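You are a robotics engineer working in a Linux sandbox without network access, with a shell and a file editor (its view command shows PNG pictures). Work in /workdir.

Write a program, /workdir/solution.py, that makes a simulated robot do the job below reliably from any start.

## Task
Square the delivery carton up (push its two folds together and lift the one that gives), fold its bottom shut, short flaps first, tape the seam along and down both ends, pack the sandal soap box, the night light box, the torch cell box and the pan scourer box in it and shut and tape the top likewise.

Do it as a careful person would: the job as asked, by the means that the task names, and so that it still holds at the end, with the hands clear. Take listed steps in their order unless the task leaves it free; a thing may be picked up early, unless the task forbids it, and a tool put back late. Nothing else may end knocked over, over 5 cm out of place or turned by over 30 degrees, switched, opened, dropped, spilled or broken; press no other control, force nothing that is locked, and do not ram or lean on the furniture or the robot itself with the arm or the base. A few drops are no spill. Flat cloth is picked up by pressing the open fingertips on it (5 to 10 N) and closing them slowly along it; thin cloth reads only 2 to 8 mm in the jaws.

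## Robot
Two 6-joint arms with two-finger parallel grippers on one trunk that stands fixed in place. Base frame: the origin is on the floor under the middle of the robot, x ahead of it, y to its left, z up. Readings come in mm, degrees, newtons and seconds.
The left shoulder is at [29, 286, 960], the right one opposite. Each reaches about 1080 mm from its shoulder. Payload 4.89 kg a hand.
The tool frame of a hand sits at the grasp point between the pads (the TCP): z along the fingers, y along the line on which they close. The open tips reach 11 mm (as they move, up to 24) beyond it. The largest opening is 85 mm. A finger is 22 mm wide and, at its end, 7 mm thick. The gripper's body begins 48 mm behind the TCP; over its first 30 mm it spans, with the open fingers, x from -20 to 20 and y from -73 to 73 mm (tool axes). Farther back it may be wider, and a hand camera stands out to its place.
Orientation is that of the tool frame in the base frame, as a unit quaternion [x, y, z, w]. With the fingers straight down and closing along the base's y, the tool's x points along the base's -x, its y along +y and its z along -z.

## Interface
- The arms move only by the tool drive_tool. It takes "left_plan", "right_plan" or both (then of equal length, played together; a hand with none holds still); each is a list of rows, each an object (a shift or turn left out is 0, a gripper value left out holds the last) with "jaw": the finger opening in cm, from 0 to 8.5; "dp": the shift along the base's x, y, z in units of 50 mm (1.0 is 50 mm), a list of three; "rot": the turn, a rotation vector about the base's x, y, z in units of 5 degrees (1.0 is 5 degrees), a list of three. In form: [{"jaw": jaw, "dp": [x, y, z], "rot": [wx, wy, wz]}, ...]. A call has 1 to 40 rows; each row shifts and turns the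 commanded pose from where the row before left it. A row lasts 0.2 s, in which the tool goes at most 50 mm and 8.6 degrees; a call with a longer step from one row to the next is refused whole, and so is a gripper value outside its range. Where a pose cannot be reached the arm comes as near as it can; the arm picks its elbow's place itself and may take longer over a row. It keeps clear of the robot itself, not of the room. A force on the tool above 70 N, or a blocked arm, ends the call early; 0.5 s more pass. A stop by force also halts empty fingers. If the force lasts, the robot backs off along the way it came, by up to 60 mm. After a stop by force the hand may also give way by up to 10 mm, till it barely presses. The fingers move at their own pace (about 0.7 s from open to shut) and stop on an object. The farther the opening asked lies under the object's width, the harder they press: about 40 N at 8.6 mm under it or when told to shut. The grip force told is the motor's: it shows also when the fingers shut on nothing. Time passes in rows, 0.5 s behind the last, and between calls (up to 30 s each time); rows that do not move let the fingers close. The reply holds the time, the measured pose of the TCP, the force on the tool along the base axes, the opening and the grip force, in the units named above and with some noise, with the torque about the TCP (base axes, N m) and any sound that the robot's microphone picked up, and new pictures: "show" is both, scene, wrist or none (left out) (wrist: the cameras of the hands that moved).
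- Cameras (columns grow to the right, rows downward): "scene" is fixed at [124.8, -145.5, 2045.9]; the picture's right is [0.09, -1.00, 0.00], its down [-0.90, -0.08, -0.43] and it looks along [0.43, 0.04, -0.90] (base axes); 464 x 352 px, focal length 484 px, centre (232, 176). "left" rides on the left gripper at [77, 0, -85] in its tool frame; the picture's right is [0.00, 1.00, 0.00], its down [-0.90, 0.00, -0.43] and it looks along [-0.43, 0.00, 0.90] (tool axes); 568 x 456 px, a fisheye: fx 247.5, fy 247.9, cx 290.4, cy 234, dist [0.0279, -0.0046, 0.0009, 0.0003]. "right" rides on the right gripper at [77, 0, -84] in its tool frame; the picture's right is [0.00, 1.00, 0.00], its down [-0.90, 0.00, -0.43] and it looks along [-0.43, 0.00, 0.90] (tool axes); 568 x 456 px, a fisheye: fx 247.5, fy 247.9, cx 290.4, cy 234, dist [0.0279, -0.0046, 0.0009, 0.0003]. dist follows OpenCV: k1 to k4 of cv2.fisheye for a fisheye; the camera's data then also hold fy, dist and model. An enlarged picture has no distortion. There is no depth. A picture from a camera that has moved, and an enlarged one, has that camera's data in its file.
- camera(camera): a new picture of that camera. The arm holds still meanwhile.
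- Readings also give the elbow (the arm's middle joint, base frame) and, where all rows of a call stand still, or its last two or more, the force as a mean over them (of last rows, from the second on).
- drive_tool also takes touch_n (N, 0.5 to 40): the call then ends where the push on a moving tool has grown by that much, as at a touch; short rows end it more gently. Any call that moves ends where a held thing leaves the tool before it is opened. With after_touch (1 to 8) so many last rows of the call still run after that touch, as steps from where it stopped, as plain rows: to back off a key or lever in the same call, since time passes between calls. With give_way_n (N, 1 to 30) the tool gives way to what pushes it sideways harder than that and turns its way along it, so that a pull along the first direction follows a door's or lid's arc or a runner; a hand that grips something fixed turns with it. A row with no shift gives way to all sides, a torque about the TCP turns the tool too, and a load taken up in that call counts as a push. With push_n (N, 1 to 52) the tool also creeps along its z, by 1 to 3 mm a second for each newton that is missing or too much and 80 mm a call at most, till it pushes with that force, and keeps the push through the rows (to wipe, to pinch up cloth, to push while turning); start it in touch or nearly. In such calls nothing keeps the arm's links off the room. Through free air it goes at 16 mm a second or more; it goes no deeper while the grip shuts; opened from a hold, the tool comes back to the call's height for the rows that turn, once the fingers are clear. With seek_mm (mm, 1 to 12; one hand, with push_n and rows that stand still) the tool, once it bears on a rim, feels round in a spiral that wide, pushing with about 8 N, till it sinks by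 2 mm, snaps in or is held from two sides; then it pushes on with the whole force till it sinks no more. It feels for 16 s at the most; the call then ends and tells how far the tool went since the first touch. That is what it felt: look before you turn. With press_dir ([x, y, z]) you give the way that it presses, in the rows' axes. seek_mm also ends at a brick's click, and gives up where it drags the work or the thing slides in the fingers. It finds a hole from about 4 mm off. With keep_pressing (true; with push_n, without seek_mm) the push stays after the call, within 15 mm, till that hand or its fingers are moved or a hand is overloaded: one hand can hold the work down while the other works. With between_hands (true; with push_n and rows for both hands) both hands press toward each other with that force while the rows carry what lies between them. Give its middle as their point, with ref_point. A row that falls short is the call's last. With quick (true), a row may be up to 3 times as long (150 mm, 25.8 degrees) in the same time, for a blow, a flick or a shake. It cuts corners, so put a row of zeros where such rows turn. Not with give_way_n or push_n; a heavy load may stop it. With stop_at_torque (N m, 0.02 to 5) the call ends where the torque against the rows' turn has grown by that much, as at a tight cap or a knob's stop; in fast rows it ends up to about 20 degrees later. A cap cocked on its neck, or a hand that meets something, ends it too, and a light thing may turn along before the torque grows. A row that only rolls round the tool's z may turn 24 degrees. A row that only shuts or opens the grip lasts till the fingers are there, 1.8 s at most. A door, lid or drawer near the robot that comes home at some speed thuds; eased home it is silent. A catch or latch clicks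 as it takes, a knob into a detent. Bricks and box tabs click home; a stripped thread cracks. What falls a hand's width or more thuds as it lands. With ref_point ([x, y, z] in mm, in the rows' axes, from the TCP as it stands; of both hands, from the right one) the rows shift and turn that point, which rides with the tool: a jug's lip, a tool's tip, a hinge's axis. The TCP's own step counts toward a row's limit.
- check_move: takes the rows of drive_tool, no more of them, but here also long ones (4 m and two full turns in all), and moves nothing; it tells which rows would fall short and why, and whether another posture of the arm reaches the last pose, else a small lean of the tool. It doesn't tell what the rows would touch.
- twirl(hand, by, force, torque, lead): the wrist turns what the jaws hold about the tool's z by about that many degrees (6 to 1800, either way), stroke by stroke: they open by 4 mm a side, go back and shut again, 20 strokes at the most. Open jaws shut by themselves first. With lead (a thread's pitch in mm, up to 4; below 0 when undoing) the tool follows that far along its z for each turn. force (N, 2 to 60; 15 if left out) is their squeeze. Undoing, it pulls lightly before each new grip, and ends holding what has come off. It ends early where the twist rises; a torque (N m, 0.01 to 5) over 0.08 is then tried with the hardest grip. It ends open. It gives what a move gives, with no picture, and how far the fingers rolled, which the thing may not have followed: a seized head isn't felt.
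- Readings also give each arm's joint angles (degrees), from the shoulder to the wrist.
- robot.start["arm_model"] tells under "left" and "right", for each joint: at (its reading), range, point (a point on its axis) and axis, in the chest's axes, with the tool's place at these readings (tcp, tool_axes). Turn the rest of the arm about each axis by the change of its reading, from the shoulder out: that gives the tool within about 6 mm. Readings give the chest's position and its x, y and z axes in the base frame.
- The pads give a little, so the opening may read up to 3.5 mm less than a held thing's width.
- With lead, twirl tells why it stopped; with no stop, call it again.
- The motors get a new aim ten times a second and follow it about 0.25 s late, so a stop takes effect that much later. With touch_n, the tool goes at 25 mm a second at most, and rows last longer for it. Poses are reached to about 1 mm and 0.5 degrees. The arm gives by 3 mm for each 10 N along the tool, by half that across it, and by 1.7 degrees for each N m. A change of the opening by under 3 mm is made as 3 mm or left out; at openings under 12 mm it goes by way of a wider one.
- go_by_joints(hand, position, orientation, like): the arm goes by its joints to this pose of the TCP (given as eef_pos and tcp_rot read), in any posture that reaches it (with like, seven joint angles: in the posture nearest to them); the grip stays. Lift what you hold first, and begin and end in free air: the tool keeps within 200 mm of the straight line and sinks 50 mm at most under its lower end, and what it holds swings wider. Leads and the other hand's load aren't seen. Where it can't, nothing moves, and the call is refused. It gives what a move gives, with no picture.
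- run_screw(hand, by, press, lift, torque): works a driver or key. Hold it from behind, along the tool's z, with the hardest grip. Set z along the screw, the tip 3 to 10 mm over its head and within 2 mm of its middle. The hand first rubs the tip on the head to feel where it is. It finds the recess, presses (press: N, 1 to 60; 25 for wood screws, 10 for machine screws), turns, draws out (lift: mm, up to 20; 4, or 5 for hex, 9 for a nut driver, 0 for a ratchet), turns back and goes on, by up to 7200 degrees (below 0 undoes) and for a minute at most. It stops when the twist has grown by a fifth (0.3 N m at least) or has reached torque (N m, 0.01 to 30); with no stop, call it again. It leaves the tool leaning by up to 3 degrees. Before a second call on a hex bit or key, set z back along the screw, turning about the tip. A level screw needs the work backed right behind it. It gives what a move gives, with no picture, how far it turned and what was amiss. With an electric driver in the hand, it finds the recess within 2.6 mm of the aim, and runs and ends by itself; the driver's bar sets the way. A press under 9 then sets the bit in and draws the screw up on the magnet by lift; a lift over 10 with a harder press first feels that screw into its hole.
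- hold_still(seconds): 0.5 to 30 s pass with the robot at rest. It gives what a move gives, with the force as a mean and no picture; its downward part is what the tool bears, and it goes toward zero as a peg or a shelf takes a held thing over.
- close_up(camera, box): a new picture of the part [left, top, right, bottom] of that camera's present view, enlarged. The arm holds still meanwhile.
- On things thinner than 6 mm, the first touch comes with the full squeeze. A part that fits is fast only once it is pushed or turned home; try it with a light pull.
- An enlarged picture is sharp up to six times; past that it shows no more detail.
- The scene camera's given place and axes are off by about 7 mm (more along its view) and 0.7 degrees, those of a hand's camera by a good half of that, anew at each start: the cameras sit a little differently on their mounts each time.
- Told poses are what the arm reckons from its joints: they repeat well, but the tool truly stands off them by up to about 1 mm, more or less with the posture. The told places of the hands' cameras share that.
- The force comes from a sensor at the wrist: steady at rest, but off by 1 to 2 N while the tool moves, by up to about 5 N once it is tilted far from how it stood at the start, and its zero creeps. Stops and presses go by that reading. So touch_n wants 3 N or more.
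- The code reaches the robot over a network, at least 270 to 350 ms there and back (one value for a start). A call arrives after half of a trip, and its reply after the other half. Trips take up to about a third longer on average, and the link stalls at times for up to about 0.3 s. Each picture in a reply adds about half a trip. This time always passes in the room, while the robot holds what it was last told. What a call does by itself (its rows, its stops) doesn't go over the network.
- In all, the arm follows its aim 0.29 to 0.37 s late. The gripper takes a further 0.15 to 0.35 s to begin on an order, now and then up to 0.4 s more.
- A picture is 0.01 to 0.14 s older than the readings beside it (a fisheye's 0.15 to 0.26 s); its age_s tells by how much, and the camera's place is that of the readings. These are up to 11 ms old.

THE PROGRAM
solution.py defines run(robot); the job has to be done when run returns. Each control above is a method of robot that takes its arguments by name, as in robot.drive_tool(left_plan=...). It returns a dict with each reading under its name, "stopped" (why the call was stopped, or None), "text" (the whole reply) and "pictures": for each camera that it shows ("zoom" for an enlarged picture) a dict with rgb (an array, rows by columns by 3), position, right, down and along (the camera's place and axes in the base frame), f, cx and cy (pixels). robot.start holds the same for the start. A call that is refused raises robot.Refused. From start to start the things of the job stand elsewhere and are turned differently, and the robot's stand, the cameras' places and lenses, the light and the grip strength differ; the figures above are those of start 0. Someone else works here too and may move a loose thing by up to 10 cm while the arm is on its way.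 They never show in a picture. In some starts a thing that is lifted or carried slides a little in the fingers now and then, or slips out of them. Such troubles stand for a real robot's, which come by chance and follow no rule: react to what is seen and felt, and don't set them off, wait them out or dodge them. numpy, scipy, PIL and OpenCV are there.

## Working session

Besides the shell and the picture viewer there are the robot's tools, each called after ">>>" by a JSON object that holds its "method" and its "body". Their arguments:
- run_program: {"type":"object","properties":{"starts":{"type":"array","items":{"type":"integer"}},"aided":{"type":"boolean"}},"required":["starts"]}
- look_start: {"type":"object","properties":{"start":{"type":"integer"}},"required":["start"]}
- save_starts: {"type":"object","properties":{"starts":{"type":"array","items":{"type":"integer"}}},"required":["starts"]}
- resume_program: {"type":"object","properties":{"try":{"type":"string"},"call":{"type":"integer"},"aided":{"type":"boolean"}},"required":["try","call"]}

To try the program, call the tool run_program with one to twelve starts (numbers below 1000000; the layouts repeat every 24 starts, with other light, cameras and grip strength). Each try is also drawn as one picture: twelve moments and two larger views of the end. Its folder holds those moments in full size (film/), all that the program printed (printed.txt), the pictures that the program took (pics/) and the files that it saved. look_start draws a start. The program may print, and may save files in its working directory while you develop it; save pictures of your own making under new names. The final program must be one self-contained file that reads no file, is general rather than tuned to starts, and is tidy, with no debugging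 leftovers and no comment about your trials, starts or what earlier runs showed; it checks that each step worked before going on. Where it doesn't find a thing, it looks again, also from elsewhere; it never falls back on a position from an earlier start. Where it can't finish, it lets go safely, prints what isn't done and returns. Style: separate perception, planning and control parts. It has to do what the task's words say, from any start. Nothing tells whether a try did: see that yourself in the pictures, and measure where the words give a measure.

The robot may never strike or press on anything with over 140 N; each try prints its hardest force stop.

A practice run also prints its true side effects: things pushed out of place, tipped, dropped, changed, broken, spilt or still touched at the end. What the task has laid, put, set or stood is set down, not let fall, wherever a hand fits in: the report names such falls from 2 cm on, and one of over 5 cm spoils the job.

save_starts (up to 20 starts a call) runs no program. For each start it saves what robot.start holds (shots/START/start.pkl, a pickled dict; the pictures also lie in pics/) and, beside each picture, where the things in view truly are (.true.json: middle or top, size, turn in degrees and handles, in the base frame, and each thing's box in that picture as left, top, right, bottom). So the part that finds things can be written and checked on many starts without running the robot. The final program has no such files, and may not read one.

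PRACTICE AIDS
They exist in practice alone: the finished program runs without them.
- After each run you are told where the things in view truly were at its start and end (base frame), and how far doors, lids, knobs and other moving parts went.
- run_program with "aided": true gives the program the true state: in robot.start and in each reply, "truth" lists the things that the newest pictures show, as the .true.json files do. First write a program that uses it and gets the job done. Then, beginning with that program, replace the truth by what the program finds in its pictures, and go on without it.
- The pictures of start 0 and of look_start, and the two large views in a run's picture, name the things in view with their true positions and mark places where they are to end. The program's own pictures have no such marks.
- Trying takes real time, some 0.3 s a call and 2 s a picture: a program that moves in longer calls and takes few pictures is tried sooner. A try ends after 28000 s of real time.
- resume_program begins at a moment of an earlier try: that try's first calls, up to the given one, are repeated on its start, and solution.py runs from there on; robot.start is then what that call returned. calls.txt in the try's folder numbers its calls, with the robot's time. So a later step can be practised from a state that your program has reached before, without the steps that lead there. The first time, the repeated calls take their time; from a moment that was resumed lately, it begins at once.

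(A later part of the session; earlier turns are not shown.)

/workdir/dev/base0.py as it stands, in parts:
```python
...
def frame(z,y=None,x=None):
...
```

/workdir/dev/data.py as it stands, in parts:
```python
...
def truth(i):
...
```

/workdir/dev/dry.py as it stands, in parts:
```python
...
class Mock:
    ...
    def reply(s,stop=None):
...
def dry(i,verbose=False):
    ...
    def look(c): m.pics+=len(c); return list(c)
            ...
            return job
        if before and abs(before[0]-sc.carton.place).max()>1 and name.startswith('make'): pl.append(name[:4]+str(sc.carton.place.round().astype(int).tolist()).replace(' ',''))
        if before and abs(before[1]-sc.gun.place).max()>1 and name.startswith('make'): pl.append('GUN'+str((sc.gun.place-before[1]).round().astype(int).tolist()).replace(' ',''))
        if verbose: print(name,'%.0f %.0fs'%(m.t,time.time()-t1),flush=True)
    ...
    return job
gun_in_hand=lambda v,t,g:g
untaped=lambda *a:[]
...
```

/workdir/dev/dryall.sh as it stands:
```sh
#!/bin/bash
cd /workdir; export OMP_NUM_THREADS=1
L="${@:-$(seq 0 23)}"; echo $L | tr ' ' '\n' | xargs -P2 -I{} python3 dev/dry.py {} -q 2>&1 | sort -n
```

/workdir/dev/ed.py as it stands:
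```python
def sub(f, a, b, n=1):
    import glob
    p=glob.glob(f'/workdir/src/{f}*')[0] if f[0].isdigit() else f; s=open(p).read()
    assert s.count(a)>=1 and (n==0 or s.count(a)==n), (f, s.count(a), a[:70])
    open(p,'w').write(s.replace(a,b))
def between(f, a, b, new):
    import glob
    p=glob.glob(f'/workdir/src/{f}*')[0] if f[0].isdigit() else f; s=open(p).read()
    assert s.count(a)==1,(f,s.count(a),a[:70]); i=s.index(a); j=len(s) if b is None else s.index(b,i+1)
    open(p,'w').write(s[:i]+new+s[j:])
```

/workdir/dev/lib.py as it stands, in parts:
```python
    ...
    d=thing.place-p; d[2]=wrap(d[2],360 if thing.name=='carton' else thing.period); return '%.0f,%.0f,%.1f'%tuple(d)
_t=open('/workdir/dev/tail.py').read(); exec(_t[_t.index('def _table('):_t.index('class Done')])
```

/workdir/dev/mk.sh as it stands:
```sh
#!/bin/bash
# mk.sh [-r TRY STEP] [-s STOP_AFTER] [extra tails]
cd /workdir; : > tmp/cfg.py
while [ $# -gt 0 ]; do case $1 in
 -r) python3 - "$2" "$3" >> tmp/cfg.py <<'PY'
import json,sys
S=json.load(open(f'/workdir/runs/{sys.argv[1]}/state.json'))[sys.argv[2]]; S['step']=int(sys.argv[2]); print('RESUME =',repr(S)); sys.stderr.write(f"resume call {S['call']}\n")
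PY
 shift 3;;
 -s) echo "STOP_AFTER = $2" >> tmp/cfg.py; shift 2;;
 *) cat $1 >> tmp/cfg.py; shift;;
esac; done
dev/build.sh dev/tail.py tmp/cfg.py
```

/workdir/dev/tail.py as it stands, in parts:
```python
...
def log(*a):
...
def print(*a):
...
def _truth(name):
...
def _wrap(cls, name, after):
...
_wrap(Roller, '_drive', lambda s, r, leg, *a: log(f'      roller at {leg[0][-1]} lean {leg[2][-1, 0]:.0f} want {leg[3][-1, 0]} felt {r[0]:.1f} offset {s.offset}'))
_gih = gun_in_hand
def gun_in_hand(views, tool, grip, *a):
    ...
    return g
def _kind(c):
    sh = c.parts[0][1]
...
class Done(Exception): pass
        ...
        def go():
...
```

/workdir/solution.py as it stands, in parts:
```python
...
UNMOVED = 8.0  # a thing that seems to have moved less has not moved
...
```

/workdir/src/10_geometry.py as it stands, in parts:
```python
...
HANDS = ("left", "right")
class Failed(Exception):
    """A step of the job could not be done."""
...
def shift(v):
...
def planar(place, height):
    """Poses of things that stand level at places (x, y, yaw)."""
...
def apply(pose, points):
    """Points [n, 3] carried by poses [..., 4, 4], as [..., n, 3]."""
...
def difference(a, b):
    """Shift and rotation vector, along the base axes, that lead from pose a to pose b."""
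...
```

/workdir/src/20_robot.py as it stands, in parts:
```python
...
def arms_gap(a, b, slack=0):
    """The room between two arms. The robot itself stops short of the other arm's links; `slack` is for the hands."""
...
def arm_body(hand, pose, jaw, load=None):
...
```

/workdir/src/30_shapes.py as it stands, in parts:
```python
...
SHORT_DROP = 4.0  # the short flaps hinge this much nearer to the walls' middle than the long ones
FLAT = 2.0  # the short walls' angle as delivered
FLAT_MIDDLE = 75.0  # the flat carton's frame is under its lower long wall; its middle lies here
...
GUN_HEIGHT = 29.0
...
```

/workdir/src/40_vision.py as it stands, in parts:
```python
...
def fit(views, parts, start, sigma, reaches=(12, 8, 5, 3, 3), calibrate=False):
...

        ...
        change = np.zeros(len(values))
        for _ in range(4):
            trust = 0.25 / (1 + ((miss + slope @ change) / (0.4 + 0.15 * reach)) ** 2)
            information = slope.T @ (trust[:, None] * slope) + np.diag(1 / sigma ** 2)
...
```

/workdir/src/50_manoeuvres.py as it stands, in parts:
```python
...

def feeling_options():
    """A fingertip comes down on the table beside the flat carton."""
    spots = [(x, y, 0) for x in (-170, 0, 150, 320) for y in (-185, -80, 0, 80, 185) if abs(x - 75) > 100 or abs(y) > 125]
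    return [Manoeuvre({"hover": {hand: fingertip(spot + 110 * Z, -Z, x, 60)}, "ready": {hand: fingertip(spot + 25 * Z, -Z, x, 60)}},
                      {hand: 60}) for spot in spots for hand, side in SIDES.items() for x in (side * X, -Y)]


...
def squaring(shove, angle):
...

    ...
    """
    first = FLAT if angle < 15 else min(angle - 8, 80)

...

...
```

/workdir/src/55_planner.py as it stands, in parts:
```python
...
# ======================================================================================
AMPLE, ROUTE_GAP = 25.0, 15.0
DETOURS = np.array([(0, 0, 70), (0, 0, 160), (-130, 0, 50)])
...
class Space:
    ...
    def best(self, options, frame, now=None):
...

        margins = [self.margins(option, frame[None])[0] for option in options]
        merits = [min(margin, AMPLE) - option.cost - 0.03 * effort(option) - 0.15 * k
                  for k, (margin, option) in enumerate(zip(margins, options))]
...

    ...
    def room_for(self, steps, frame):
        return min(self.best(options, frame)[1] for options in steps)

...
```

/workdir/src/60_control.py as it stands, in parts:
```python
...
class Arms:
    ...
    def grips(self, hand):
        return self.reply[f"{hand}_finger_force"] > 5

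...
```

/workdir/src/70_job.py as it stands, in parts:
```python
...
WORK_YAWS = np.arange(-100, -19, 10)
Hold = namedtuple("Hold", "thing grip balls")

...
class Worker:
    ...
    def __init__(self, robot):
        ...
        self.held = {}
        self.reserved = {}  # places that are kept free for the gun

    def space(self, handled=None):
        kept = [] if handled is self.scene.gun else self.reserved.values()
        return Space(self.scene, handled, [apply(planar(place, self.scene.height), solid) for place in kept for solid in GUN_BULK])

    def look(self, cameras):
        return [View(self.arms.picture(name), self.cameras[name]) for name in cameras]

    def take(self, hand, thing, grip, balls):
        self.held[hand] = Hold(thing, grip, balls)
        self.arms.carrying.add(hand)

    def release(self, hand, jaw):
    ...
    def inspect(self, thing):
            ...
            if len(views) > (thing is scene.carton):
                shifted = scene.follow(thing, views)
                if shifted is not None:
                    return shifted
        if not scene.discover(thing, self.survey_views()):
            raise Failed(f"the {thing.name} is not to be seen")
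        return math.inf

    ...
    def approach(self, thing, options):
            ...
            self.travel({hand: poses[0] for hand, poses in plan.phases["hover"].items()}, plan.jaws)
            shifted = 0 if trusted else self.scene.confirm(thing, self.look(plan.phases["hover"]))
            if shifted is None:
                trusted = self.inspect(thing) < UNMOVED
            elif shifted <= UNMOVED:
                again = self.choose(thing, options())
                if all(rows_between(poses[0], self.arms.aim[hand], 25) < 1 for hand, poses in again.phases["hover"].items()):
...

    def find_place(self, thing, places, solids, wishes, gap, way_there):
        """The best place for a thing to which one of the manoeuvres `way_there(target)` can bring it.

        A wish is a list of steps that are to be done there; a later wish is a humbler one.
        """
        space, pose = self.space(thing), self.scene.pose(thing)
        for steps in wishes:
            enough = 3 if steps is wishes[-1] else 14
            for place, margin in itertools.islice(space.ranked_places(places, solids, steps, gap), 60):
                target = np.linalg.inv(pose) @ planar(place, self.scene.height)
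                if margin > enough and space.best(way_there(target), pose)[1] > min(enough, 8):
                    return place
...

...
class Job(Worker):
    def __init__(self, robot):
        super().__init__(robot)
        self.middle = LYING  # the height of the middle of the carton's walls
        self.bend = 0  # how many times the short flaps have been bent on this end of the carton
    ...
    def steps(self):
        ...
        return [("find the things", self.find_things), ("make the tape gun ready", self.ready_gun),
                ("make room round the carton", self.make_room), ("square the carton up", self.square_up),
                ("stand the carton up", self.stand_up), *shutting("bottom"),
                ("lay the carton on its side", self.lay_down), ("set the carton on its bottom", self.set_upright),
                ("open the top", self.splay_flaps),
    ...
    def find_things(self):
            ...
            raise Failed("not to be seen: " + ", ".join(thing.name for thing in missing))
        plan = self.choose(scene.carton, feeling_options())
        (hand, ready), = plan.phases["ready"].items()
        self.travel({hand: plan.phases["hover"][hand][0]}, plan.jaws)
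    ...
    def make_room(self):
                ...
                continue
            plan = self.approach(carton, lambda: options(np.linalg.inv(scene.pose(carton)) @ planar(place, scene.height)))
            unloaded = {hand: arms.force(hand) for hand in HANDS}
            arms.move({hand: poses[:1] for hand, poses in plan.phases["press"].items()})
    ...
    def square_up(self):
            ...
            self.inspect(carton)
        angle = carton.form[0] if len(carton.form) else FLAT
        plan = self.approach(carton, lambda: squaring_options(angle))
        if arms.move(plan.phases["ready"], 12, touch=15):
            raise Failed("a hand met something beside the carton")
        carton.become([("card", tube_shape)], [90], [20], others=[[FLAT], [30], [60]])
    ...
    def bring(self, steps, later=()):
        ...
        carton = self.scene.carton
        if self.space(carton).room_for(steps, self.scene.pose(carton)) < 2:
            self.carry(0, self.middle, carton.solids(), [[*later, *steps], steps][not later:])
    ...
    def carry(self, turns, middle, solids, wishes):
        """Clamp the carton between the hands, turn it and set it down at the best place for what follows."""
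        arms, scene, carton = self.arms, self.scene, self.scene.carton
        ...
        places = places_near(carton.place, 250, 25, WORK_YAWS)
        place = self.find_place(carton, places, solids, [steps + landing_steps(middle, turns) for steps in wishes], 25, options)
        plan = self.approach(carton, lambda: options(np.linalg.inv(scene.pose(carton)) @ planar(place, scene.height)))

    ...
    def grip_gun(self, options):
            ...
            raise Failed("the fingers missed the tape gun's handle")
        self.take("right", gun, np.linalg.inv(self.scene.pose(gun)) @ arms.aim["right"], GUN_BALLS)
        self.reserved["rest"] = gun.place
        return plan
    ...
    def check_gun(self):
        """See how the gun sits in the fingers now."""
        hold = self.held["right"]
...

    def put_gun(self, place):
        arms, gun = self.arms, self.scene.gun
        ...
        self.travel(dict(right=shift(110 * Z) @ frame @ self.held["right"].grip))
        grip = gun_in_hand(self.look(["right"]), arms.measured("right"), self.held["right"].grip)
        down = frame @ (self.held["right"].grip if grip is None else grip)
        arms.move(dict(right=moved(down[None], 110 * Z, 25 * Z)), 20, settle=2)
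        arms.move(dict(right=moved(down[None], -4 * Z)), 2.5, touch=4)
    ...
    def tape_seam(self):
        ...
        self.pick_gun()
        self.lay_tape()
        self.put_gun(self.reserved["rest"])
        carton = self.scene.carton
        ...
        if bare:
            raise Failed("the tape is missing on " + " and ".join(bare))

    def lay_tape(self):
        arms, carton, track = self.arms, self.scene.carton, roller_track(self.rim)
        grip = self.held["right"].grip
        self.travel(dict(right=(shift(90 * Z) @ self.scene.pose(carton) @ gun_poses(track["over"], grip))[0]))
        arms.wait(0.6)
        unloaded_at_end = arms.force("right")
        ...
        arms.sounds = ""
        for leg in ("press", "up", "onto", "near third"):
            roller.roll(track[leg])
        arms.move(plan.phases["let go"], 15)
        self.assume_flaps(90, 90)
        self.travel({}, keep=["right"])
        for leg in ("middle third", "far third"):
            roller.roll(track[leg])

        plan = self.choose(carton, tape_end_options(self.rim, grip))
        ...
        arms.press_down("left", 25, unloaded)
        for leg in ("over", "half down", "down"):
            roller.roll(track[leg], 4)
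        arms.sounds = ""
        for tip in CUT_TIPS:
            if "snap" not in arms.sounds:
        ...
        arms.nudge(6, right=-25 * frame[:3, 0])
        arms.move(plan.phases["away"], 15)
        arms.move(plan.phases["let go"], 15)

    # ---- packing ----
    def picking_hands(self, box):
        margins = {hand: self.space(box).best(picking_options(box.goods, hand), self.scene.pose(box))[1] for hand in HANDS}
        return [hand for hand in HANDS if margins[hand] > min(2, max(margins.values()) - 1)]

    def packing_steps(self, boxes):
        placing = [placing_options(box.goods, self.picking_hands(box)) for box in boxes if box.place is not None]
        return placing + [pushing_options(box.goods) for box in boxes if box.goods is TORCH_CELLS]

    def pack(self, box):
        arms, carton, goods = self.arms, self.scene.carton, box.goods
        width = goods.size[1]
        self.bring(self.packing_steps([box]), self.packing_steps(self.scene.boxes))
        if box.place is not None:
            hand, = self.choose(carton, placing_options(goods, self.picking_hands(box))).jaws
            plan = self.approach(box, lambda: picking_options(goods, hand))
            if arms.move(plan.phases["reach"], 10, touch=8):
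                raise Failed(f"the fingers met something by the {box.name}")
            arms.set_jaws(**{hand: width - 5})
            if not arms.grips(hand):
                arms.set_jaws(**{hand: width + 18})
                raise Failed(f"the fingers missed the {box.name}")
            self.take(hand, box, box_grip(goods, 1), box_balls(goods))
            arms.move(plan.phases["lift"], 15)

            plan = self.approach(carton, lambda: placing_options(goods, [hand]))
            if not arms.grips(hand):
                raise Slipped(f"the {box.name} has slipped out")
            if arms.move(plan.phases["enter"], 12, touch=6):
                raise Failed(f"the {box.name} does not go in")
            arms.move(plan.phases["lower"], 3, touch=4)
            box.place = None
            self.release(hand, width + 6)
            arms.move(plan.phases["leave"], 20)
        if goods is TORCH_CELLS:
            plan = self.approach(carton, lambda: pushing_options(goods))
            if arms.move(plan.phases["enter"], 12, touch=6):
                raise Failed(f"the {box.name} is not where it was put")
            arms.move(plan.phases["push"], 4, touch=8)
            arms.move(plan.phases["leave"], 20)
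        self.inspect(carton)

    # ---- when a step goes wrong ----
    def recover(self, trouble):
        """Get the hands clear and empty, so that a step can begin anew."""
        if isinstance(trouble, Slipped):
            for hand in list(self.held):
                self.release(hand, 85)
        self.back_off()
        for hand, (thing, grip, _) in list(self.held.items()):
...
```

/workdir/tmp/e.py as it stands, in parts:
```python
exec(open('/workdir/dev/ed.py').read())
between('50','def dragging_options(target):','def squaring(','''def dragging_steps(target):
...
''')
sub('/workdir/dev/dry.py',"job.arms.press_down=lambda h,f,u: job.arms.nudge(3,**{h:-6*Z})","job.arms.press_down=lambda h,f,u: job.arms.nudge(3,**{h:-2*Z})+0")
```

```bash
cd /workdir && cat > tmp/e1.py <<'EOF'
exec(open('/workdir/dev/ed.py').read())
# --- holds
sub('70','Hold = namedtuple("Hold", "thing grip balls")','Hold = namedtuple("Hold", "thing grip balls looks")\nTRIES = 3')
sub('70','''        self.reserved = {}  # places that are kept free for the gun
''','''        self.reserved = {}  # places that are kept free for the gun
        self.failures = 0  # of the step in hand

    @property
    def wanted_room(self):
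        return 6 + 8 * self.failures
''')
sub('70','''    def take(self, hand, thing, grip, balls):
        self.held[hand] = Hold(thing, grip, balls)
        self.arms.carrying.add(hand)
''','''    def glance_round(self, thing, views):
        """Whether views of a thing show that one of its neighbours has been moved."""
        scene, in_hand = self.scene, [hold.thing for hold in self.held.values()]
        return scene.glance([other for other in (scene.gun, scene.tray, *scene.boxes)
                             if other.place is not None and other not in (thing, *in_hand)], views)

    def take(self, hand, hold):
        self.held[hand] = hold
        self.arms.carrying.add(hand)

    def check_hold(self, hand):
        if not self.arms.grips(hand):
            raise Slipped(f"the {self.held[hand].thing.name} has slipped out")

    def see_grip(self, hand, least_change=0.1):
        """See how a thing sits in the fingers now. Returns whether it was made out."""
        hold = self.held[hand]
        self.check_hold(hand)
        grip = grip_as_seen(self.look([hand]), self.arms.measured(hand), hold.grip, *hold.looks)
        if grip is not None and np.linalg.norm(np.r_[difference(hold.grip, grip)]) > least_change:
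            self.held[hand] = hold._replace(grip=grip)
        return grip is not None
''')
sub('60','''return self.reply[f"{hand}_finger_force"] > 5''','''return self.reply[f"{hand}_finger_force"] > 5 and self.width(hand) > 12''')
sub('70','''                shifted = scene.follow(thing, views)
                if shifted is not None:
                    return shifted
''','''                shifted = scene.follow(thing, views)
                if shifted is not None:
                    self.glance_round(thing, views)
                    return shifted
''')
sub('70','''            shifted = 0 if trusted else self.scene.confirm(thing, self.look(plan.phases["hover"]))
            if shifted is None:
                trusted = self.inspect(thing) < UNMOVED
            elif shifted <= UNMOVED:
''','''            views = self.look(plan.phases["hover"])
            shifted = 0 if trusted else self.scene.confirm(thing, views)
            if shifted is None:
                trusted = self.inspect(thing) < UNMOVED
            elif shifted <= UNMOVED and not self.glance_round(thing, views):
''')
sub('70','def find_place(self, thing, places, solids, wishes, gap, way_there):','def find_place(self, thing, places, solids, wishes, gap, way_there, least=3):')
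sub('70','''        A wish is a list of steps that are to be done there; a later wish is a humbler one.
''','''        A wish is a list of steps that are to be done there, with `least` room; a later wish is a humbler one.
''')
sub('70','enough = 3 if steps is wishes[-1] else 14','enough = max(least, 3 if steps is wishes[-1] else 14)')
sub('70','''space.best(way_there(target), pose)[1] > min(enough, 8):''','''space.best(way_there(target), pose)[1] > (0 if steps is wishes[-1] else 5):''')
sub('70','''                ("make room round the carton", self.make_room), ("square the carton up", self.square_up),
                ("stand the carton up", self.stand_up), *shutting("bottom"),
''','''                ("square the carton up", self.square_up), ("stand the carton up", self.stand_up), *shutting("bottom"),
''')
# --- feeling
sub('70','''        plan = self.choose(scene.carton, feeling_options())
''','''        on_table = scene.room_on_table(apply(scene.pose(scene.carton), FEELING_SPOTS)) > 40
        plan = self.choose(scene.carton, feeling_options(FEELING_SPOTS[on_table]))
''')
between('50','def feeling_options():','    return [Manoeuvre({"hover": {hand: fingertip(spot','''FEELING_SPOTS = np.array([(x, y, 0) for x in (-170, 0, 150, 320) for y in (-185, -80, 0, 80, 185) if abs(x - 75) > 100 or abs(y) > 125])


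def feeling_options(spots):
    """A fingertip comes down on the table at one of these spots beside the flat carton."""
''')
# --- make room
between('70','        for _ in range(4):\n            if self.space(carton).room_for(steps, scene.pose(carton)) > 2:','            plan = self.approach(carton, lambda: options(np.linalg.inv(scene.pose(carton)) @ planar(place, scene.height)))\n            unloaded = {hand','''        gun_aside = False
        for _ in range(5):
            room = self.space(carton).room_for(steps, scene.pose(carton))
            if room > self.wanted_room:
                return
            places = places_near(carton.place, 180, 20, np.arange(-130, -29, 10), FLAT_MIDDLE)
            try:
                place = self.find_place(carton, places, carton.solids(), [steps], 10, options, room + 5)
            except NoPlace:
                if room > 0 or gun_aside:
                    return
                self.park_gun(100)
                gun_aside = True
                continue
''')
sub('70','''        angle = carton.form[0] if len(carton.form) else FLAT
''','''        angle = carton.form[0] if len(carton.form) else FLAT
        if angle < STILL_FLAT:
            self.make_room()
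''')
sub('50','first = FLAT if angle < 15 else','first = FLAT if angle < STILL_FLAT else')
sub('30','FLAT = 2.0  # the short walls\' angle as delivered','FLAT, STILL_FLAT = 2.0, 15.0  # the short walls\' angle as delivered, and up to which it counts as that')
# --- bring
between('70','        if self.space(carton).room_for(steps, self.scene.pose(carton)) < 2:','        """Clamp the carton between','''        room = self.space(carton).room_for(steps, self.scene.pose(carton))
        if room < self.wanted_room:
            with contextlib.suppress(NoPlace):
                self.carry(0, self.middle, carton.solids(), [[*later, *steps], steps][not later:], room + 5)
                self.inspect(carton)

    def turn_carton(self, turns, middle, solids, wishes):
        """Give the carton a quarter turn that leaves its walls' middle at the height `middle`, unless that is done."""
        if self.middle == middle:
            return
        try:
            self.carry(turns, middle, solids, wishes)
        except NoPlace:
            self.bring(carrying_steps(self.middle, np.eye(4), middle, turns))
            self.carry(turns, middle, solids, wishes)

    def carry(self, turns, middle, solids, wishes, least=3):
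''')
sub('70','''        place = self.find_place(carton, places, solids, [steps + landing_steps(middle, turns) for steps in wishes], 25, options)
''','''        wishes = [steps + landing_steps(middle, turns) for steps in wishes]
        place = self.find_place(carton, places, solids, wishes, 25, options, least)
''')
# --- gun
sub('70','''        self.take("right", gun, np.linalg.inv(self.scene.pose(gun)) @ arms.aim["right"], GUN_BALLS)
''','''        self.take("right", Hold(gun, np.linalg.inv(self.scene.pose(gun)) @ arms.aim["right"], GUN_BALLS, ("red", GUN_RED)))
''')
between('70','        """See how the gun sits in the fingers now."""','    def put_gun(self','''        if not self.see_grip("right"):
            raise Failed("the tape gun sits askew in the fingers")
        return self.held["right"].grip

''')
between('70','        grip = gun_in_hand(self.look(["right"]), arms.measured("right"), self.held["right"].grip)','        arms.move(dict(right=moved(down[None], 110','''        self.see_grip("right")
        down = frame @ self.held["right"].grip
''')
# --- taping
sub('70','        self.lay_tape()\n','        smooth = self.lay_tape()\n')
sub('70','''            raise Failed("the tape is missing on " + " and ".join(bare))

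    def lay_tape(self):
''','''            raise Failed("the tape is missing on " + " and ".join(bare))
        if not smooth and not self.failures:
            raise Failed("the tape may not stick all along")

    def lay_tape(self):
        """Returns whether the roller kept pressing, and the tape stayed whole, all the way."""
''')
sub('70','''        for leg in ("press", "up", "onto", "near third"):
            roller.roll(track[leg])
''','''        roller.roll(track["press"])
        forces = [roller.roll(track[leg]) for leg in ("up", "onto", "near third")]
''')
sub('70','''        for leg in ("middle third", "far third"):
            roller.roll(track[leg])
''','''        forces += [roller.roll(track[leg]) for leg in ("middle third", "far third")]
''')
sub('70','''        for leg in ("over", "half down", "down"):
            roller.roll(track[leg], 4)
        arms.sounds = ""
''','''        roller.roll(track["over"], 4)
        forces += [roller.roll(track[leg], 4) for leg in ("half down", "down")]
        whole, arms.sounds = "snap" not in arms.sounds, ""
''')
sub('70','''        arms.move(plan.phases["away"], 15)
        arms.move(plan.phases["let go"], 15)
''','''        arms.move(plan.phases["away"], 15)
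        arms.move(plan.phases["let go"], 15)
        return whole and min(forces) > 4
''')
# --- packing
sub('70','min(2, max(margins.values()) - 1)]','min(0, max(margins.values()) - 3)]')
sub('70','''        placing = [placing_options(box.goods, self.picking_hands(box)) for box in boxes if box.place is not None]
''','''        placing = [placing_options(box.goods, self.picking_hands(box), box_grip(box.goods)) for box in boxes if box.place is not None]
''')
between('70','    def pack(self, box):',None,'''    def pack(self, box):
        self.bring(self.packing_steps([box]), self.packing_steps(self.scene.boxes))
        if box.place is not None:
            self.place_box(box, self.pick_box(box))
        if box.goods is TORCH_CELLS:
            self.push_box(box)
        self.inspect(self.scene.carton)

    def pick_box(self, box):
        """Returns the hand that took it."""
        arms, goods = self.arms, box.goods
        hand, = self.choose(self.scene.carton, placing_options(goods, self.picking_hands(box), box_grip(goods))).jaws
        plan = self.approach(box, lambda: picking_options(goods, hand))
        if arms.move(plan.phases["reach"], 10, touch=8):
            raise Failed(f"the fingers met something by the {box.name}")
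        arms.set_jaws(**{hand: goods.size[1] - 5})
        if not arms.grips(hand):
            arms.set_jaws(**plan.jaws)
            raise Failed(f"the fingers missed the {box.name}")
        self.take(hand, Hold(box, box_grip(goods), box_balls(goods), (goods, goods_shape(goods, 0))))
        arms.move(plan.phases["lift"], 15)
        return hand

    def place_box(self, box, hand):
        arms, carton = self.arms, self.scene.carton

        def options():
            return placing_options(box.goods, [hand], self.held[hand].grip)

        plan, hold = self.approach(carton, options), self.held[hand]
        self.see_grip(hand, least_change=6)
        if self.held[hand] is not hold:
            plan = self.approach(carton, options)
        if arms.move(plan.phases["enter"], 12, touch=6):
            raise Failed(f"the {box.name} does not go in")
        arms.move(plan.phases["lower"], 3, touch=4)
        if arms.aim[hand][2, 3] - plan.phases["lower"][hand][-1, 2, 3] > 15 and not self.failures:
            raise Failed(f"the {box.name} does not go all the way down")
        box.place = None
        self.release(hand, plan.jaws[hand])
        arms.move(plan.phases["leave"], 20)

    def push_box(self, box):
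        plan = self.approach(self.scene.carton, lambda: pushing_options(box.goods))
        if self.arms.move(plan.phases["enter"], 12, touch=6):
            raise Failed(f"the {box.name} is not where it was put")
        self.arms.move(plan.phases["push"], 4, touch=8)
        self.arms.move(plan.phases["leave"], 20)

    # ---- when a step goes wrong ----
    def put_back(self):
        """Return what the hands hold to where it was taken from."""
        for hand, hold in list(self.held.items()):
            if hold.thing is self.scene.gun:
                self.put_gun(self.reserved["rest"])
            else:
                self.travel({hand: shift(120 * Z) @ self.scene.pose(hold.thing) @ hold.grip})
                self.set_down(hand)

    def set_down(self, hand):
        """Lower what a hand holds until it rests on something, and let go."""
        arms = self.arms
        arms.nudge(5, touch=5, **{hand: Z * (self.scene.height - arms.aim[hand][2, 3])})
        self.release(hand, min(arms.width(hand) + 18, 85))
        arms.nudge(20, **{hand: 100 * Z})

    def attempt(self, name, step):
        """Do a step, beginning anew with empty hands where it goes wrong. Returns whether it is done."""
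        for failures in range(TRIES):
            self.failures = failures
            try:
                if failures:
                    self.back_off()
                    self.put_back()
                step()
                return True
            except self.troubles as trouble:
                print(f"Could not {name}: {trouble}")
                for hand in list(self.held) if isinstance(trouble, Slipped) else ():
                    self.held.pop(hand)
                    self.arms.carrying.discard(hand)
        return False

    def give_up(self):
        """Leave all things set down and the hands clear, as far as that can be done."""
        for step in (self.back_off, self.put_back, lambda: [self.set_down(hand) for hand in list(self.held)],
                     self.return_gun, lambda: self.travel({})):
            with contextlib.suppress(*self.troubles):
                step()


def run(robot):
    job = Job(robot)
    steps = job.steps()
    for done, (name, step) in enumerate(steps):
        if not job.attempt(name, step):
            job.give_up()
            print("Not done:", "; ".join(name for name, _ in steps[done:]))
            return
    print("The carton is packed and taped.")
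''')
sub('70','''        self.middle = LYING  # the height''','''        self.troubles = (Failed, robot.Refused)
        self.middle = LYING  # the height''')
# dev
between('dev/tail.py','_gih = gun_in_hand','def _kind','''_gih = grip_as_seen
def grip_as_seen(views, tool, grip, material, *a):
    g = _gih(views, tool, grip, material, *a)
    log('    in hand', getattr(material, 'name', 'gun'), None if g is None else difference(grip, g))
    t = ROBOT.truth.get('red tape gun')
    if t and g is not None and material == 'red': log('      handle seen', (tool @ np.linalg.inv(g) @ [0, 0, GUN_HEIGHT, 1])[:3], 'true', t['handles'][0])
    return g
_wrap(Scene, 'glance', lambda s, r, things, *a: r and log('    GLANCE', *[f'{t.name} {t.place} {_truth(t.name)}' for t in things]))
''')
sub('dev/dry.py','gun_in_hand=lambda v,t,g:g','grip_as_seen=lambda v,t,g,*a:g\nScene.glance=lambda *a:False')
EOF
python3 tmp/e1.py && dev/mk.sh && cat dev/lib.py | head -20 && python3 dev/tapestat.py 039 | head -30
```

```text
2259 solution.py
import sys,glob,time,pickle; sys.path.insert(0,'/workdir/dev')
from data import pic,truth
exec(''.join(open(f).read() for f in sorted(glob.glob('/workdir/src/[0-9]*.py'))))
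np.set_printoptions(precision=1,suppress=True,linewidth=220)
def draw(view,solids,im=None,col=(0,255,255)):
    if im is None: im=cv2.resize(view.data['rgb'][...,::-1].copy(),None,fx=2,fy=2,interpolation=cv2.INTER_CUBIC)
    w,_,_=outline(view,solids,5)
    for p in view.project(w@np.vstack(solids)): cv2.circle(im,tuple(int(x) for x in np.clip(p*2+.5,-99,9999).round()),1,col,-1)
    return im
def tplace(t): return np.array([*t['centre'][:2],t['yaw']])
def show(ims,cols=3,scale=1):
    while len(ims)%cols: ims.append(np.zeros_like(ims[0]))
    m=np.vstack([np.hstack(ims[i:i+cols]) for i in range(0,len(ims),cols)]); cv2.imwrite('/workdir/tmp/m.png',cv2.resize(m,None,fx=scale,fy=scale,interpolation=cv2.INTER_AREA))
def survey_views(i,run='023'):
    cams={h:Camera() for h in HANDS}
    V=[View(pic(f'/workdir/runs/{run}_start{i}/pics/00{k}_{h}'),cams[h]) for k in(1,2,3) for h in HANDS]
    learn_table_hue(V); return V,cams
def all_views(i):
    V,cams=survey_views(i); return V+[View(pic(f'/workdir/runs/023_start{i}/pics/001_scene'),Camera())]
TN={'carton':'delivery carton','tape gun':'red tape gun','tray':'picking tray','leaflet':'carton leaflet'}
9_start26 6  5 6 11 15 8 7 7 8 7 SNAP  off -1 -1 
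9_start26 15 6 5 12 15 8 7 8 7 8 SNAP  off -3 -1 
9_start29 6  6 6 10 16 9 8 -1 LATE off 19 0 FAIL
9_start29 6  4 6 10 12 8 7 -1 LATE off 19 -2 FAIL
9_start32 6  7 6 12 12 9 8 8 8 8 SNAP  off -2 -1 
9_start32 15 6 6 11 13 7 8 9 10 9 SNAP  off -4 -2 
9_start33 6  6 6 11 14 9 6 7 8 7 SNAP  off 0 0 
9_start33 15 6 6 12 14 8 8 7 8 8 SNAP  off -3 0 
9_start35 6  6 6 12 14 8 8 8 8 8 SNAP  off -4 -2 
9_start35 15 5 7 10 12 11 8 11 9 9 SNAP  off -6 -2 
9_start37 6  5 6 15 14 6 7 6 7 8 SNAP  off -2 0 
9_start37 15 4 6 11 12 8 7 9 8 8 SNAP  off -7 -2 
9_start40 6  3 6 11 14 8 6 7 7 8 SNAP  off -8 -3 
9_start40 15 5 6 10 15 8 7 10 10 9 SNAP  off -6 -2 
9_start46 6  5 8 9 11 11 7 8 8 8 SNAP  off -3 -2 
9_start46 15 4 7 9 13 10 6 7 8 9 SNAP  off -6 -1 
```

```bash
cd /workdir && python3 - <<'EOF'
exec(open('/workdir/dev/ed.py').read())
sub('70','min(forces) > 4','min(forces) > 2')
sub('dev/dry.py',"""name.startswith('make'): pl.append(name[:4]""","""name.startswith('squ'): pl.append(name[:4]""")
sub('dev/dry.py',"""and name.startswith('make'): pl.append('GUN'""","""and name.startswith(('make','squ')): pl.append('GUN'""")
EOF
grep -A28 "lay_tape" runs/039_start40/log.txt | grep roller | head -24
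(dev/dryall.sh > tmp/dry.txt 2>&1 &) ; sleep 500; cat tmp/dry.txt
```

```text
      roller at [113.7   0.  133.7] lean 4 want 7.5 felt 2.9 offset [0. 0. 0.]
      roller at [113.7   0.  133.7] lean 4 want 7.5 felt 5.4 offset [-5.  0.  0.]
      roller at [113.7   0.  133.7] lean 4 want 7.5 felt 6.1 offset [-7.5  0.   0. ]
      roller at [113.7   0.  133.7] lean 4 want 7.5 felt 7.2 offset [-9.2  0.   0. ]
      roller at [113.7   0.  166.7] lean 12 want 7.5 felt 6.0 offset [-9.2  0.   0. ]
      roller at [113.7   0.  166.7] lean 12 want 7.5 felt 6.9 offset [-11.   0.   0.]
      roller at [ 90.    0.  178.7] lean 14 want 9.0 felt 10.7 offset [-11.   0.   0.]
      roller at [ 90.    0.  178.7] lean 14 want 9.0 felt 10.7 offset [-11.    0.    0.6]
      roller at [ 90.    0.  178.7] lean 14 want 9.0 felt 9.7 offset [-11.    0.    1.2]
      roller at [ 35.    0.  178.7] lean 5 want 11.0 felt 13.6 offset [-11.    0.    1.2]
      roller at [ 35.    0.  178.7] lean 5 want 11.0 felt 12.2 offset [-11.    0.    2.2]
      roller at [-35.    0.  178.7] lean 25 want 11.0 felt 7.6 offset [-11.    0.    2.2]
      roller at [-35.    0.  178.7] lean 25 want 11.0 felt 9.1 offset [-11.    0.    0.8]
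      roller at [-35.    0.  178.7] lean 25 want 11.0 felt 11.2 offset [-11.   0.  -0.]
      roller at [-90.    0.  178.7] lean 52 want 10.0 felt 6.1 offset [-11.   0.  -0.]
      roller at [-90.    0.  178.7] lean 52 want 10.0 felt 10.0 offset [-11.    0.   -2.9]
      roller at [-113.7    0.   164.7] lean 52 want 8.5 felt 6.6 offset [-11.    0.   -2.9]
      roller at [-113.7    0.   164.7] lean 52 want 8.5 felt 8.1 offset [-9.4  0.  -2.9]
      roller at [-113.7    0.   148.7] lean 52 want 8.5 felt 7.1 offset [-9.4  0.  -2.9]
      roller at [-113.7    0.   148.7] lean 52 want 8.5 felt 8.6 offset [-8.3  0.  -2.9]
      roller at [-113.7    0.   133.7] lean 52 want 8.5 felt 8.3 offset [-8.3  0.  -2.9]
      roller at [-113.7    0.   133.7] lean 42 want 8.5 felt 10.4 offset [-8.3  0.  -2.9]
      roller at [113.7   0.   60.4] lean 4 want 7.5 felt 4.8 offset [0. 0. 0.]
      roller at [113.7   0.   60.4] lean 4 want 7.5 felt 6.2 offset [-3.3  0.   0. ]
```

```bash
cd /workdir && sed -i 's/min(forces) > 2/min(forces) > 4/' src/70_job.py; sleep 570; cat tmp/dry.txt
```

```text
0 ok t806 calls203 pics80 cpu37 squa[713,-224,-41] stan[588,-174,-50] lay [588,-174,-60] set [613,-174,-50] {} pack the :lift=3
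1 ok t808 calls204 pics80 cpu27 squa[514,-164,-90] stan[514,-189,-40] lay [539,-214,-70] set [539,-214,-50] {} pack the :lift=2
2 ok t806 calls200 pics80 cpu26 squa[492,-1,-80] stan[467,-26,-30] lay [467,-26,-40] set [467,-26,-30] {} pack the :lift=-0
3 ok t900 calls231 pics90 cpu108 GUN[40,-80,30] squa[380,-195,-80] stan[355,-95,-20] lay [355,-145,-70] set [355,-145,-70] tape~[380,-70,-20] {} pack the :lift=1
4 ok t858 calls221 pics88 cpu82 squa[743,-186,-57] stan[718,-186,-80] tape~[693,-186,-40] lay ~[693,-186,-70] lay [668,-211,-80] set [693,-186,-40] {} pack the :lift=2
5 ok t814 calls210 pics84 cpu46 squa[626,-128,-30] stan[601,-253,-50] lay [576,-203,-90] set [626,-178,-40] {} pack the :lift=1
6 ok t789 calls201 pics80 cpu42 squa[559,-249,-79] stan[559,-249,-50] lay [534,-249,-80] set [534,-249,-50] {} pack the :lift=1
7 ok t796 calls203 pics80 cpu24 squa[471,-170,-69] stan[471,-170,-40] lay [421,-170,-70] set [471,-170,-40] {} pack the :lift=1
8 ok t798 calls202 pics80 cpu32 squa[614,-123,-72] stan[589,-173,-50] lay [589,-173,-70] set [589,-173,-50] {} pack the :lift=2
9 ok t806 calls203 pics80 cpu55 squa[767,-183,-53] stan[592,-158,-50] lay [642,-183,-80] set [692,-183,-40] {} pack the :lift=-0
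10 ok t905 calls240 pics94 cpu98 GUN[20,-80,30] squa[386,-273,-90] stan[386,-273,-90] tape~[411,-173,-30] lay ~[386,-173,-40] lay [386,-223,-80] set [411,-123,-30] {} pack the :lift=-0 pack the :lift=3
11 ok t923 calls231 pics92 cpu100 squa[854,-183,-90] stan[704,-183,-90] tape~[704,-183,-40] lay ~[679,-183,-70] lay [654,-183,-80] set [704,-183,-40] {} pack the :lift=-3
12 ok t937 calls243 pics96 cpu109 squa[795,-154,-90] stan[745,-154,-90] tape~[720,-104,-40] lay ~[695,-104,-80] lay [670,-129,-90] set [720,-129,-90] pack~[745,-104,-80] tape~[745,-154,-40] {'room': (3, 'pack the ')} pack the :lift=-1 pack the :lift=3
13 FAILED stand the carton up there is no clear way for the arms ['squa[329,-214,-80]'] ['stand the:squeeze=2']
14 ok t800 calls203 pics80 cpu18 squa[625,-211,-65] stan[600,-236,-50] lay [575,-236,-70] set [600,-236,-50] {} pack the :lift=-0
15 ok t829 calls215 pics82 cpu56 GUN[40,-80,15] squa[427,-229,-93] stan[377,-129,-20] lay [502,-154,-90] set [402,-129,-30] {} pack the :lift=1
16 FAILED square the carton up the flat carton does not slide [] ['square th:drag=2']
17 ok t838 calls215 pics82 cpu50 GUN[20,-20,30] squa[410,-221,-97] stan[485,-371,-60] lay [410,-296,-90] set [510,-271,-50] {} pack the :lift=0
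18 ok t873 calls223 pics88 cpu78 squa[720,-167,-54] stan[695,-167,-70] tape~[695,-167,-40] lay ~[695,-167,-70] lay [670,-192,-80] set [695,-192,-40] {} pack the :lift=-0
19 ok t900 calls231 pics92 cpu163 squa[786,-171,-64] stan[736,-221,-80] tape~[711,-221,-40] lay ~[736,-246,-80] lay [736,-246,-80] set [761,-221,-60] tape~[736,-221,-40] {} set the c:squeeze=1 pack the :lift=1
20 ok t877 calls232 pics90 cpu109 GUN[0,0,15] squa[453,-257,-101] stan[453,-257,-100] tape~[478,-307,-50] lay ~[478,-307,-80] lay [403,-307,-90] set [478,-182,-40] {} pack the :lift=2
21 ok t856 calls223 pics86 cpu49 GUN[0,-40,15] squa[606,-220,-100] stan[581,-270,-50] lay [581,-220,-80] set [581,-245,-50] {} pack the :lift=2
22 ok t899 calls239 pics96 cpu106 squa[811,-180,-70] stan[711,-180,-80] tape~[736,-130,-40] lay ~[686,-105,-80] lay [686,-155,-80] set [736,-155,-80] tape~[736,-130,-40] {} pack the :lift=0
23 ok t826 calls211 pics84 cpu45 squa[580,-166,-112] stan[580,-166,-100] tape~[580,-166,-50] lay [555,-191,-70] set [555,-191,-50] {} pack the :lift=1
```

```bash
cd /workdir && python3 - <<'EOF'
exec(open('/workdir/dev/ed.py').read())
sub('55','''        return min(self.best(options, frame)[1] for options in steps)''','''        return min(max(self.margins(option, frame[None])[0] for option in options) for options in steps)''')
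sub('55','''merits = [min(margin, AMPLE) - option.cost''','''merits = [min(margin, AMPLE) + min(margin, SCANT) - option.cost''')
sub('55','AMPLE, ROUTE_GAP = 25.0, 15.0','AMPLE, SCANT, ROUTE_GAP = 25.0, 8.0, 15.0')
sub('70','3 if steps is wishes[-1] else 14)','3 if steps is wishes[-1] else SCANT)')
EOF
cat dev/plan.py | head -50; cat src/20_robot.py | sed -n 45,101p
```

```text
# plan.py N.. : top views of layouts
exec(open('/workdir/dev/lib.py').read())
def scene_of(i):
    table,places=pickle.load(open(f'/workdir/tmp/layout{i}.pkl','rb')); sc=Scene(); sc.height=740
    sc.table.place=_table(table)
    for x,p in zip([sc.carton,sc.gun,sc.tray,sc.leaflet]+sc.boxes,places): x.place=np.array(p,float)
    return sc
def top(sc,label='',k=.25):
    im=np.full((int(1350*k),int(1800*k),3),255,np.uint8); P=lambda p:np.c_[(800-p[:,1])*k,(1350-p[:,0])*k].astype(np.int32)
    T,h=sc.pose(sc.table),TABLE_HALF; cv2.polylines(im,[cv2.convexHull(P(apply(T,grid((-h[0],h[0]),(-h[1],h[1]),[0]))))],1,(150,150,150))
    for t in sc.things():
        for s in t.solids(): cv2.polylines(im,[cv2.convexHull(P(apply(sc.pose(t),s)))],1,(0,0,200) if t is sc.carton else (200,0,0))
    for y in(420,-420): cv2.circle(im,tuple(P(np.array([[60,y]]))[0].tolist()),8,(0,0,0))
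    cv2.putText(im,str(label),(5,20),0,.6,(0,0,0)); return im
if __name__=='__main__' and sys.argv[0].endswith('plan.py'): show([top(scene_of(int(i)),i) for i in sys.argv[1:]],3)
def why(space,man,frame):
    out={}
    def note(k,v):
        if v<out.get(k,(99,))[0]: out[k]=(round(float(v)),name)
    last={}
    for name,ph in man.phases.items():
        n=max(map(len,ph.values())); B={}
        for h in man.jaws:
            P=ph[h] if h in ph else last[h][None]; last[h]=P[-1]; P=P[np.minimum(np.arange(n),len(P)-1)]
            b=B[h]=arm_body(h,frame@P,man.jaws[h],man.loads.get(h)); r=b.radii+np.pad(LINK_BULGES,(0,len(b.radii)-len(LINK_BULGES)))
            note(h[0]+'room',b.room.min()); note(h[0]+'low',(b.centres[...,2]-r-740)[...,:FINGERS.start].min()); note(h[0]+'own',space.handled.gap(b.centres[...,ARM,:],r[ARM]).min())
            for t in space.scene.things():
                if t is not space.scene.carton: note(h[0]+':'+t.name[:7],Obstacles([apply(space.scene.pose(t),s) for s in t.solids()]).gap(b.centres,r).min())
        if len(B)==2: note('arms',arms_gap(*B.values(),man.slack).min())
    if man.swept is not None: note('swept',space.others.gap(apply(frame,man.swept))+10)
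    return {k:v for k,v in out.items() if v[0]<15}
    x = -link * cosd(q6) + np.cross(link, z) * sind(q6)
    wrist = end + SIDESTEP * side + WRIST * link
    points = [SHOULDER + 138 * side, elbow + 138 * side, elbow + 7 * side, end + 7 * side,
              end + SIDESTEP * side, end + SIDESTEP * side - 18 * link, wrist,
              0.96 * elbow + 0.04 * SHOULDER + 180 * side]
    mirror = MIRROR[hand]
    return pose_of((wrist + TOOL * z) * mirror, x * mirror, z * mirror), np.stack(points, -2) * mirror


LINKS = [(0, 1, 62, 60, 6), (7, 7, 58, 58, 1), (2, 3, 52, 42, 8), (3, 4, 42, 42, 3), (5, 6, 42, 42, 3)]
LINK_MIX = np.array([np.eye(8)[a] * (1 - t) + np.eye(8)[b] * t
                     for a, b, _, _, n in LINKS for t in np.linspace(0, 1, n)])
LINK_RADII = np.concatenate([np.linspace(ra, rb, n) for _, _, ra, rb, n in LINKS])
LINK_BULGES = np.r_[np.zeros(7), np.linspace(10, 25, 7), 40, np.full(6, 14), 22]  # the links' housings are not round
ARM = slice(0, len(LINK_RADII) + 2)
FINGERS = slice(len(LINK_RADII) + 9, len(LINK_RADII) + 15)
Body = namedtuple("Body", "centres radii joints room")


def hand_balls(jaw):
    """Wrist, camera, gripper body and fingers as rows of x, y, z, radius in the tool frame."""
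    balls = [(0, 0, -258, 41), (0, 0, -200, 41), (0, 0, -140, 40), (0, 0, -85, 28), (81, 0, -98, 19),
             (52, 0, -110, 14), (-37, 0, -100, 19)]
    for depth, out, radius in ((-65, 42 + jaw / 7, 20), (-32, jaw / 2 + 15, 16), (-8, jaw / 2 + 5, 12),
                               (tip_length(jaw) - 10, jaw / 2 + 3, 11)):
        balls += [(0, out, depth, radius), (0, -out, depth, radius)]
    return np.array(balls, float)


def ball_gaps(a, b, part_a=slice(None), part_b=slice(None)):
    """The gaps between the balls of two bodies (or of parts of them)."""
    pa, pb = a.centres[..., part_a, :], b.centres[..., part_b, :]
    squared = dot(pa, pa)[..., None] + dot(pb, pb)[..., None, :] - 2 * pa @ np.swapaxes(pb, -1, -2)
    return np.sqrt(np.maximum(squared, 0)) - a.radii[part_a, None] - b.radii[part_b]


def arms_gap(a, b, slack=0):
    """The room between two arms. The robot itself stops short of the other arm's links; `slack` is for the hands."""
    gaps = ball_gaps(a, b) - 17
    gaps[..., ARM.stop:, ARM.stop:] += 17 + slack
    return gaps.min((-1, -2))


def arm_body(hand, pose, jaw, load=None):
    """The arm's balls at tool poses, and its room toward its limits and the robot's own body."""
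    joints, room = inverse_kinematics(hand, pose)
    local = hand_balls(jaw) if load is None else np.vstack([hand_balls(jaw), load])
    links = LINK_MIX @ forward_kinematics(hand, joints)[1]
    body = Body(np.concatenate([links, apply(pose, local[:, :3])], -2), np.r_[LINK_RADII, local[:, 3]], joints, None)
    x, y, z = np.moveaxis(body.centres[..., 10:, :], -1, 0)
    plate = np.hypot(np.hypot(np.maximum(x - 185, 0), np.maximum(abs(y) - 540, 0)), np.maximum(z - 797, 0))
    column = np.hypot(np.hypot(x - SHOULDER[0], abs(y) + SHOULDER[1]), np.maximum(z - 965, 0)) - 88
    trunk = (np.minimum(plate, column) - body.radii[10:]).min(-1)
    folded = ball_gaps(body, body, slice(0, 4), slice(15, None)).min((-1, -2)) - 22
    return body._replace(room=np.minimum.reduce([room, trunk, folded]))
```

```bash
cd /workdir && dev/dryall.sh 4 10 11 13 16 18 19 20 22 23
```

```text
4 ok t812 calls203 pics80 cpu40 squa[743,-186,-57] stan[618,-161,-50] lay [618,-211,-70] set [693,-161,-40] {} pack the :lift=2
10 ok t866 calls222 pics86 cpu84 GUN[20,-80,30] squa[386,-273,-90] stan[486,-348,-60] lay [311,-323,-80] set [411,-123,-30] {} pack the :lift=-0
11 ok t923 calls231 pics92 cpu102 squa[854,-183,-90] stan[704,-183,-90] tape~[704,-183,-40] lay ~[679,-183,-70] lay [654,-183,-80] set [704,-183,-40] {} pack the :lift=-3
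13 FAILED stand the carton up there is no clear way for the arms ['squa[329,-214,-80]'] ['stand the:squeeze=2']
16 ok t930 calls248 pics100 cpu120 squa[834,-269,-80] stan[734,-219,-80] tape~[734,-244,-40] lay ~[759,-219,-80] lay [759,-244,-70] set ~[709,-269,-70] set [759,-219,-60] tape~[759,-244,-40] {} square th:drag=2 pack the :lift=1
18 ok t812 calls203 pics80 cpu32 squa[720,-167,-54] stan[620,-142,-50] lay [620,-167,-70] set [695,-167,-40] {'links': (4, 'tape the ')} pack the :lift=-0
19 ok t894 calls231 pics92 cpu140 squa[786,-171,-64] stan[736,-221,-80] tape~[711,-221,-40] lay ~[736,-246,-80] lay [711,-246,-70] set [761,-196,-60] tape~[736,-221,-40] {} pack the :lift=1
20 ok t881 calls232 pics90 cpu83 GUN[0,0,15] squa[453,-257,-101] stan[453,-257,-100] tape~[478,-307,-50] lay ~[478,-307,-80] lay [403,-307,-90] set [478,-182,-40] {} pack the :lift=3
22 ok t891 calls231 pics92 cpu84 squa[811,-180,-70] stan[711,-180,-80] tape~[736,-130,-40] lay ~[686,-105,-80] lay [686,-155,-80] set [736,-105,-40] {} pack the :lift=0
23 ok t826 calls211 pics84 cpu38 squa[580,-166,-112] stan[580,-166,-100] tape~[580,-166,-50] lay [555,-191,-70] set [555,-191,-50] {} pack the :lift=1
```

```bash
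cd /workdir && cat > tmp/d13.py <<'EOF'
import sys; __name__='x'
exec(open('/workdir/dev/dry.py').read())
_r=Space.route
def r(s,starts,goals,jaws,loads,still):
    try: return _r(s,starts,goals,jaws,loads,still)
    except Failed:
        pickle.dump((starts,goals,jaws,loads,still),open('/workdir/tmp/route13.pkl','wb'))
        for h in HANDS:
            e=arm_body(h,np.array([starts[h],goals[h]]),jaws[h]); print(h,starts[h][:3,3],goals[h][:3,3],'joints',e.joints,'room',e.room,'margin',s.margin(e))
            rm=s._roadmap(h,starts[h],goals[h],jaws[h],None,np.vstack([DETOURS,np.random.default_rng(0).normal([-50,0,60],110,(12,3))])); print(rm.remaining, np.isfinite(rm.lengths).sum(1))
        print(arms_gap(*[arm_body(h,np.array([starts[h],goals[h]]),jaws[h]) for h in HANDS]))
        raise
Space.route=r
dry(13)
EOF
OMP_NUM_THREADS=1 python3 tmp/d13.py; python3 dev/plan.py 13 16 10
```

```text
left [ 174.8 -169.1 1018.9] [294.2 -34.5 935.3] joints [[ 72.2   8.2 115.3 155.4 105.2 -67.1]
 [ 45.9   4.3 139.4 180.7  86.8 -38.8]] room [159.1  74.5] margin [84.6 57.5]
[251.9   0.  556.3 289.3 350.3 366.8 357.6 369.4 126.7 460.3 501.9 394.4 217.2 333.5 209.1 430.3 401.5 290.1  74.  162.2 146.4 138.4 123.9 142.5 214.9 331.4 147.  205.7 159.3  57.6 182.8 170.5 119.2] [33 32 33 33 33 33 33 33 33 32 30 32 33 33 33 32 32 33 33 33 33 33 33 32 33 32 33 33 32 28 33 33 33]
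right [ 321.6 -233.2 1074.2] [ 360.  -395.7  929.7] joints [[ -8.3 -40.9 129.5  93.3  68.5 -77.5]
 [-55.2 -12.5 138.1  80.7  58.6   2.2]] room [28.5 61.2] margin [28.5  1.6]
[inf  0. inf inf inf inf inf inf inf inf inf inf inf inf inf inf inf inf inf inf] [9 1 0 9 9 9 0 9 9 9 9 9 0 0 0 0 0 0 0 0]
[ 49.2 221.9]
13 FAILED stand the carton up there is no clear way for the arms ['squa[329,-214,-80]'] ['stand the:squeeze=2']
```

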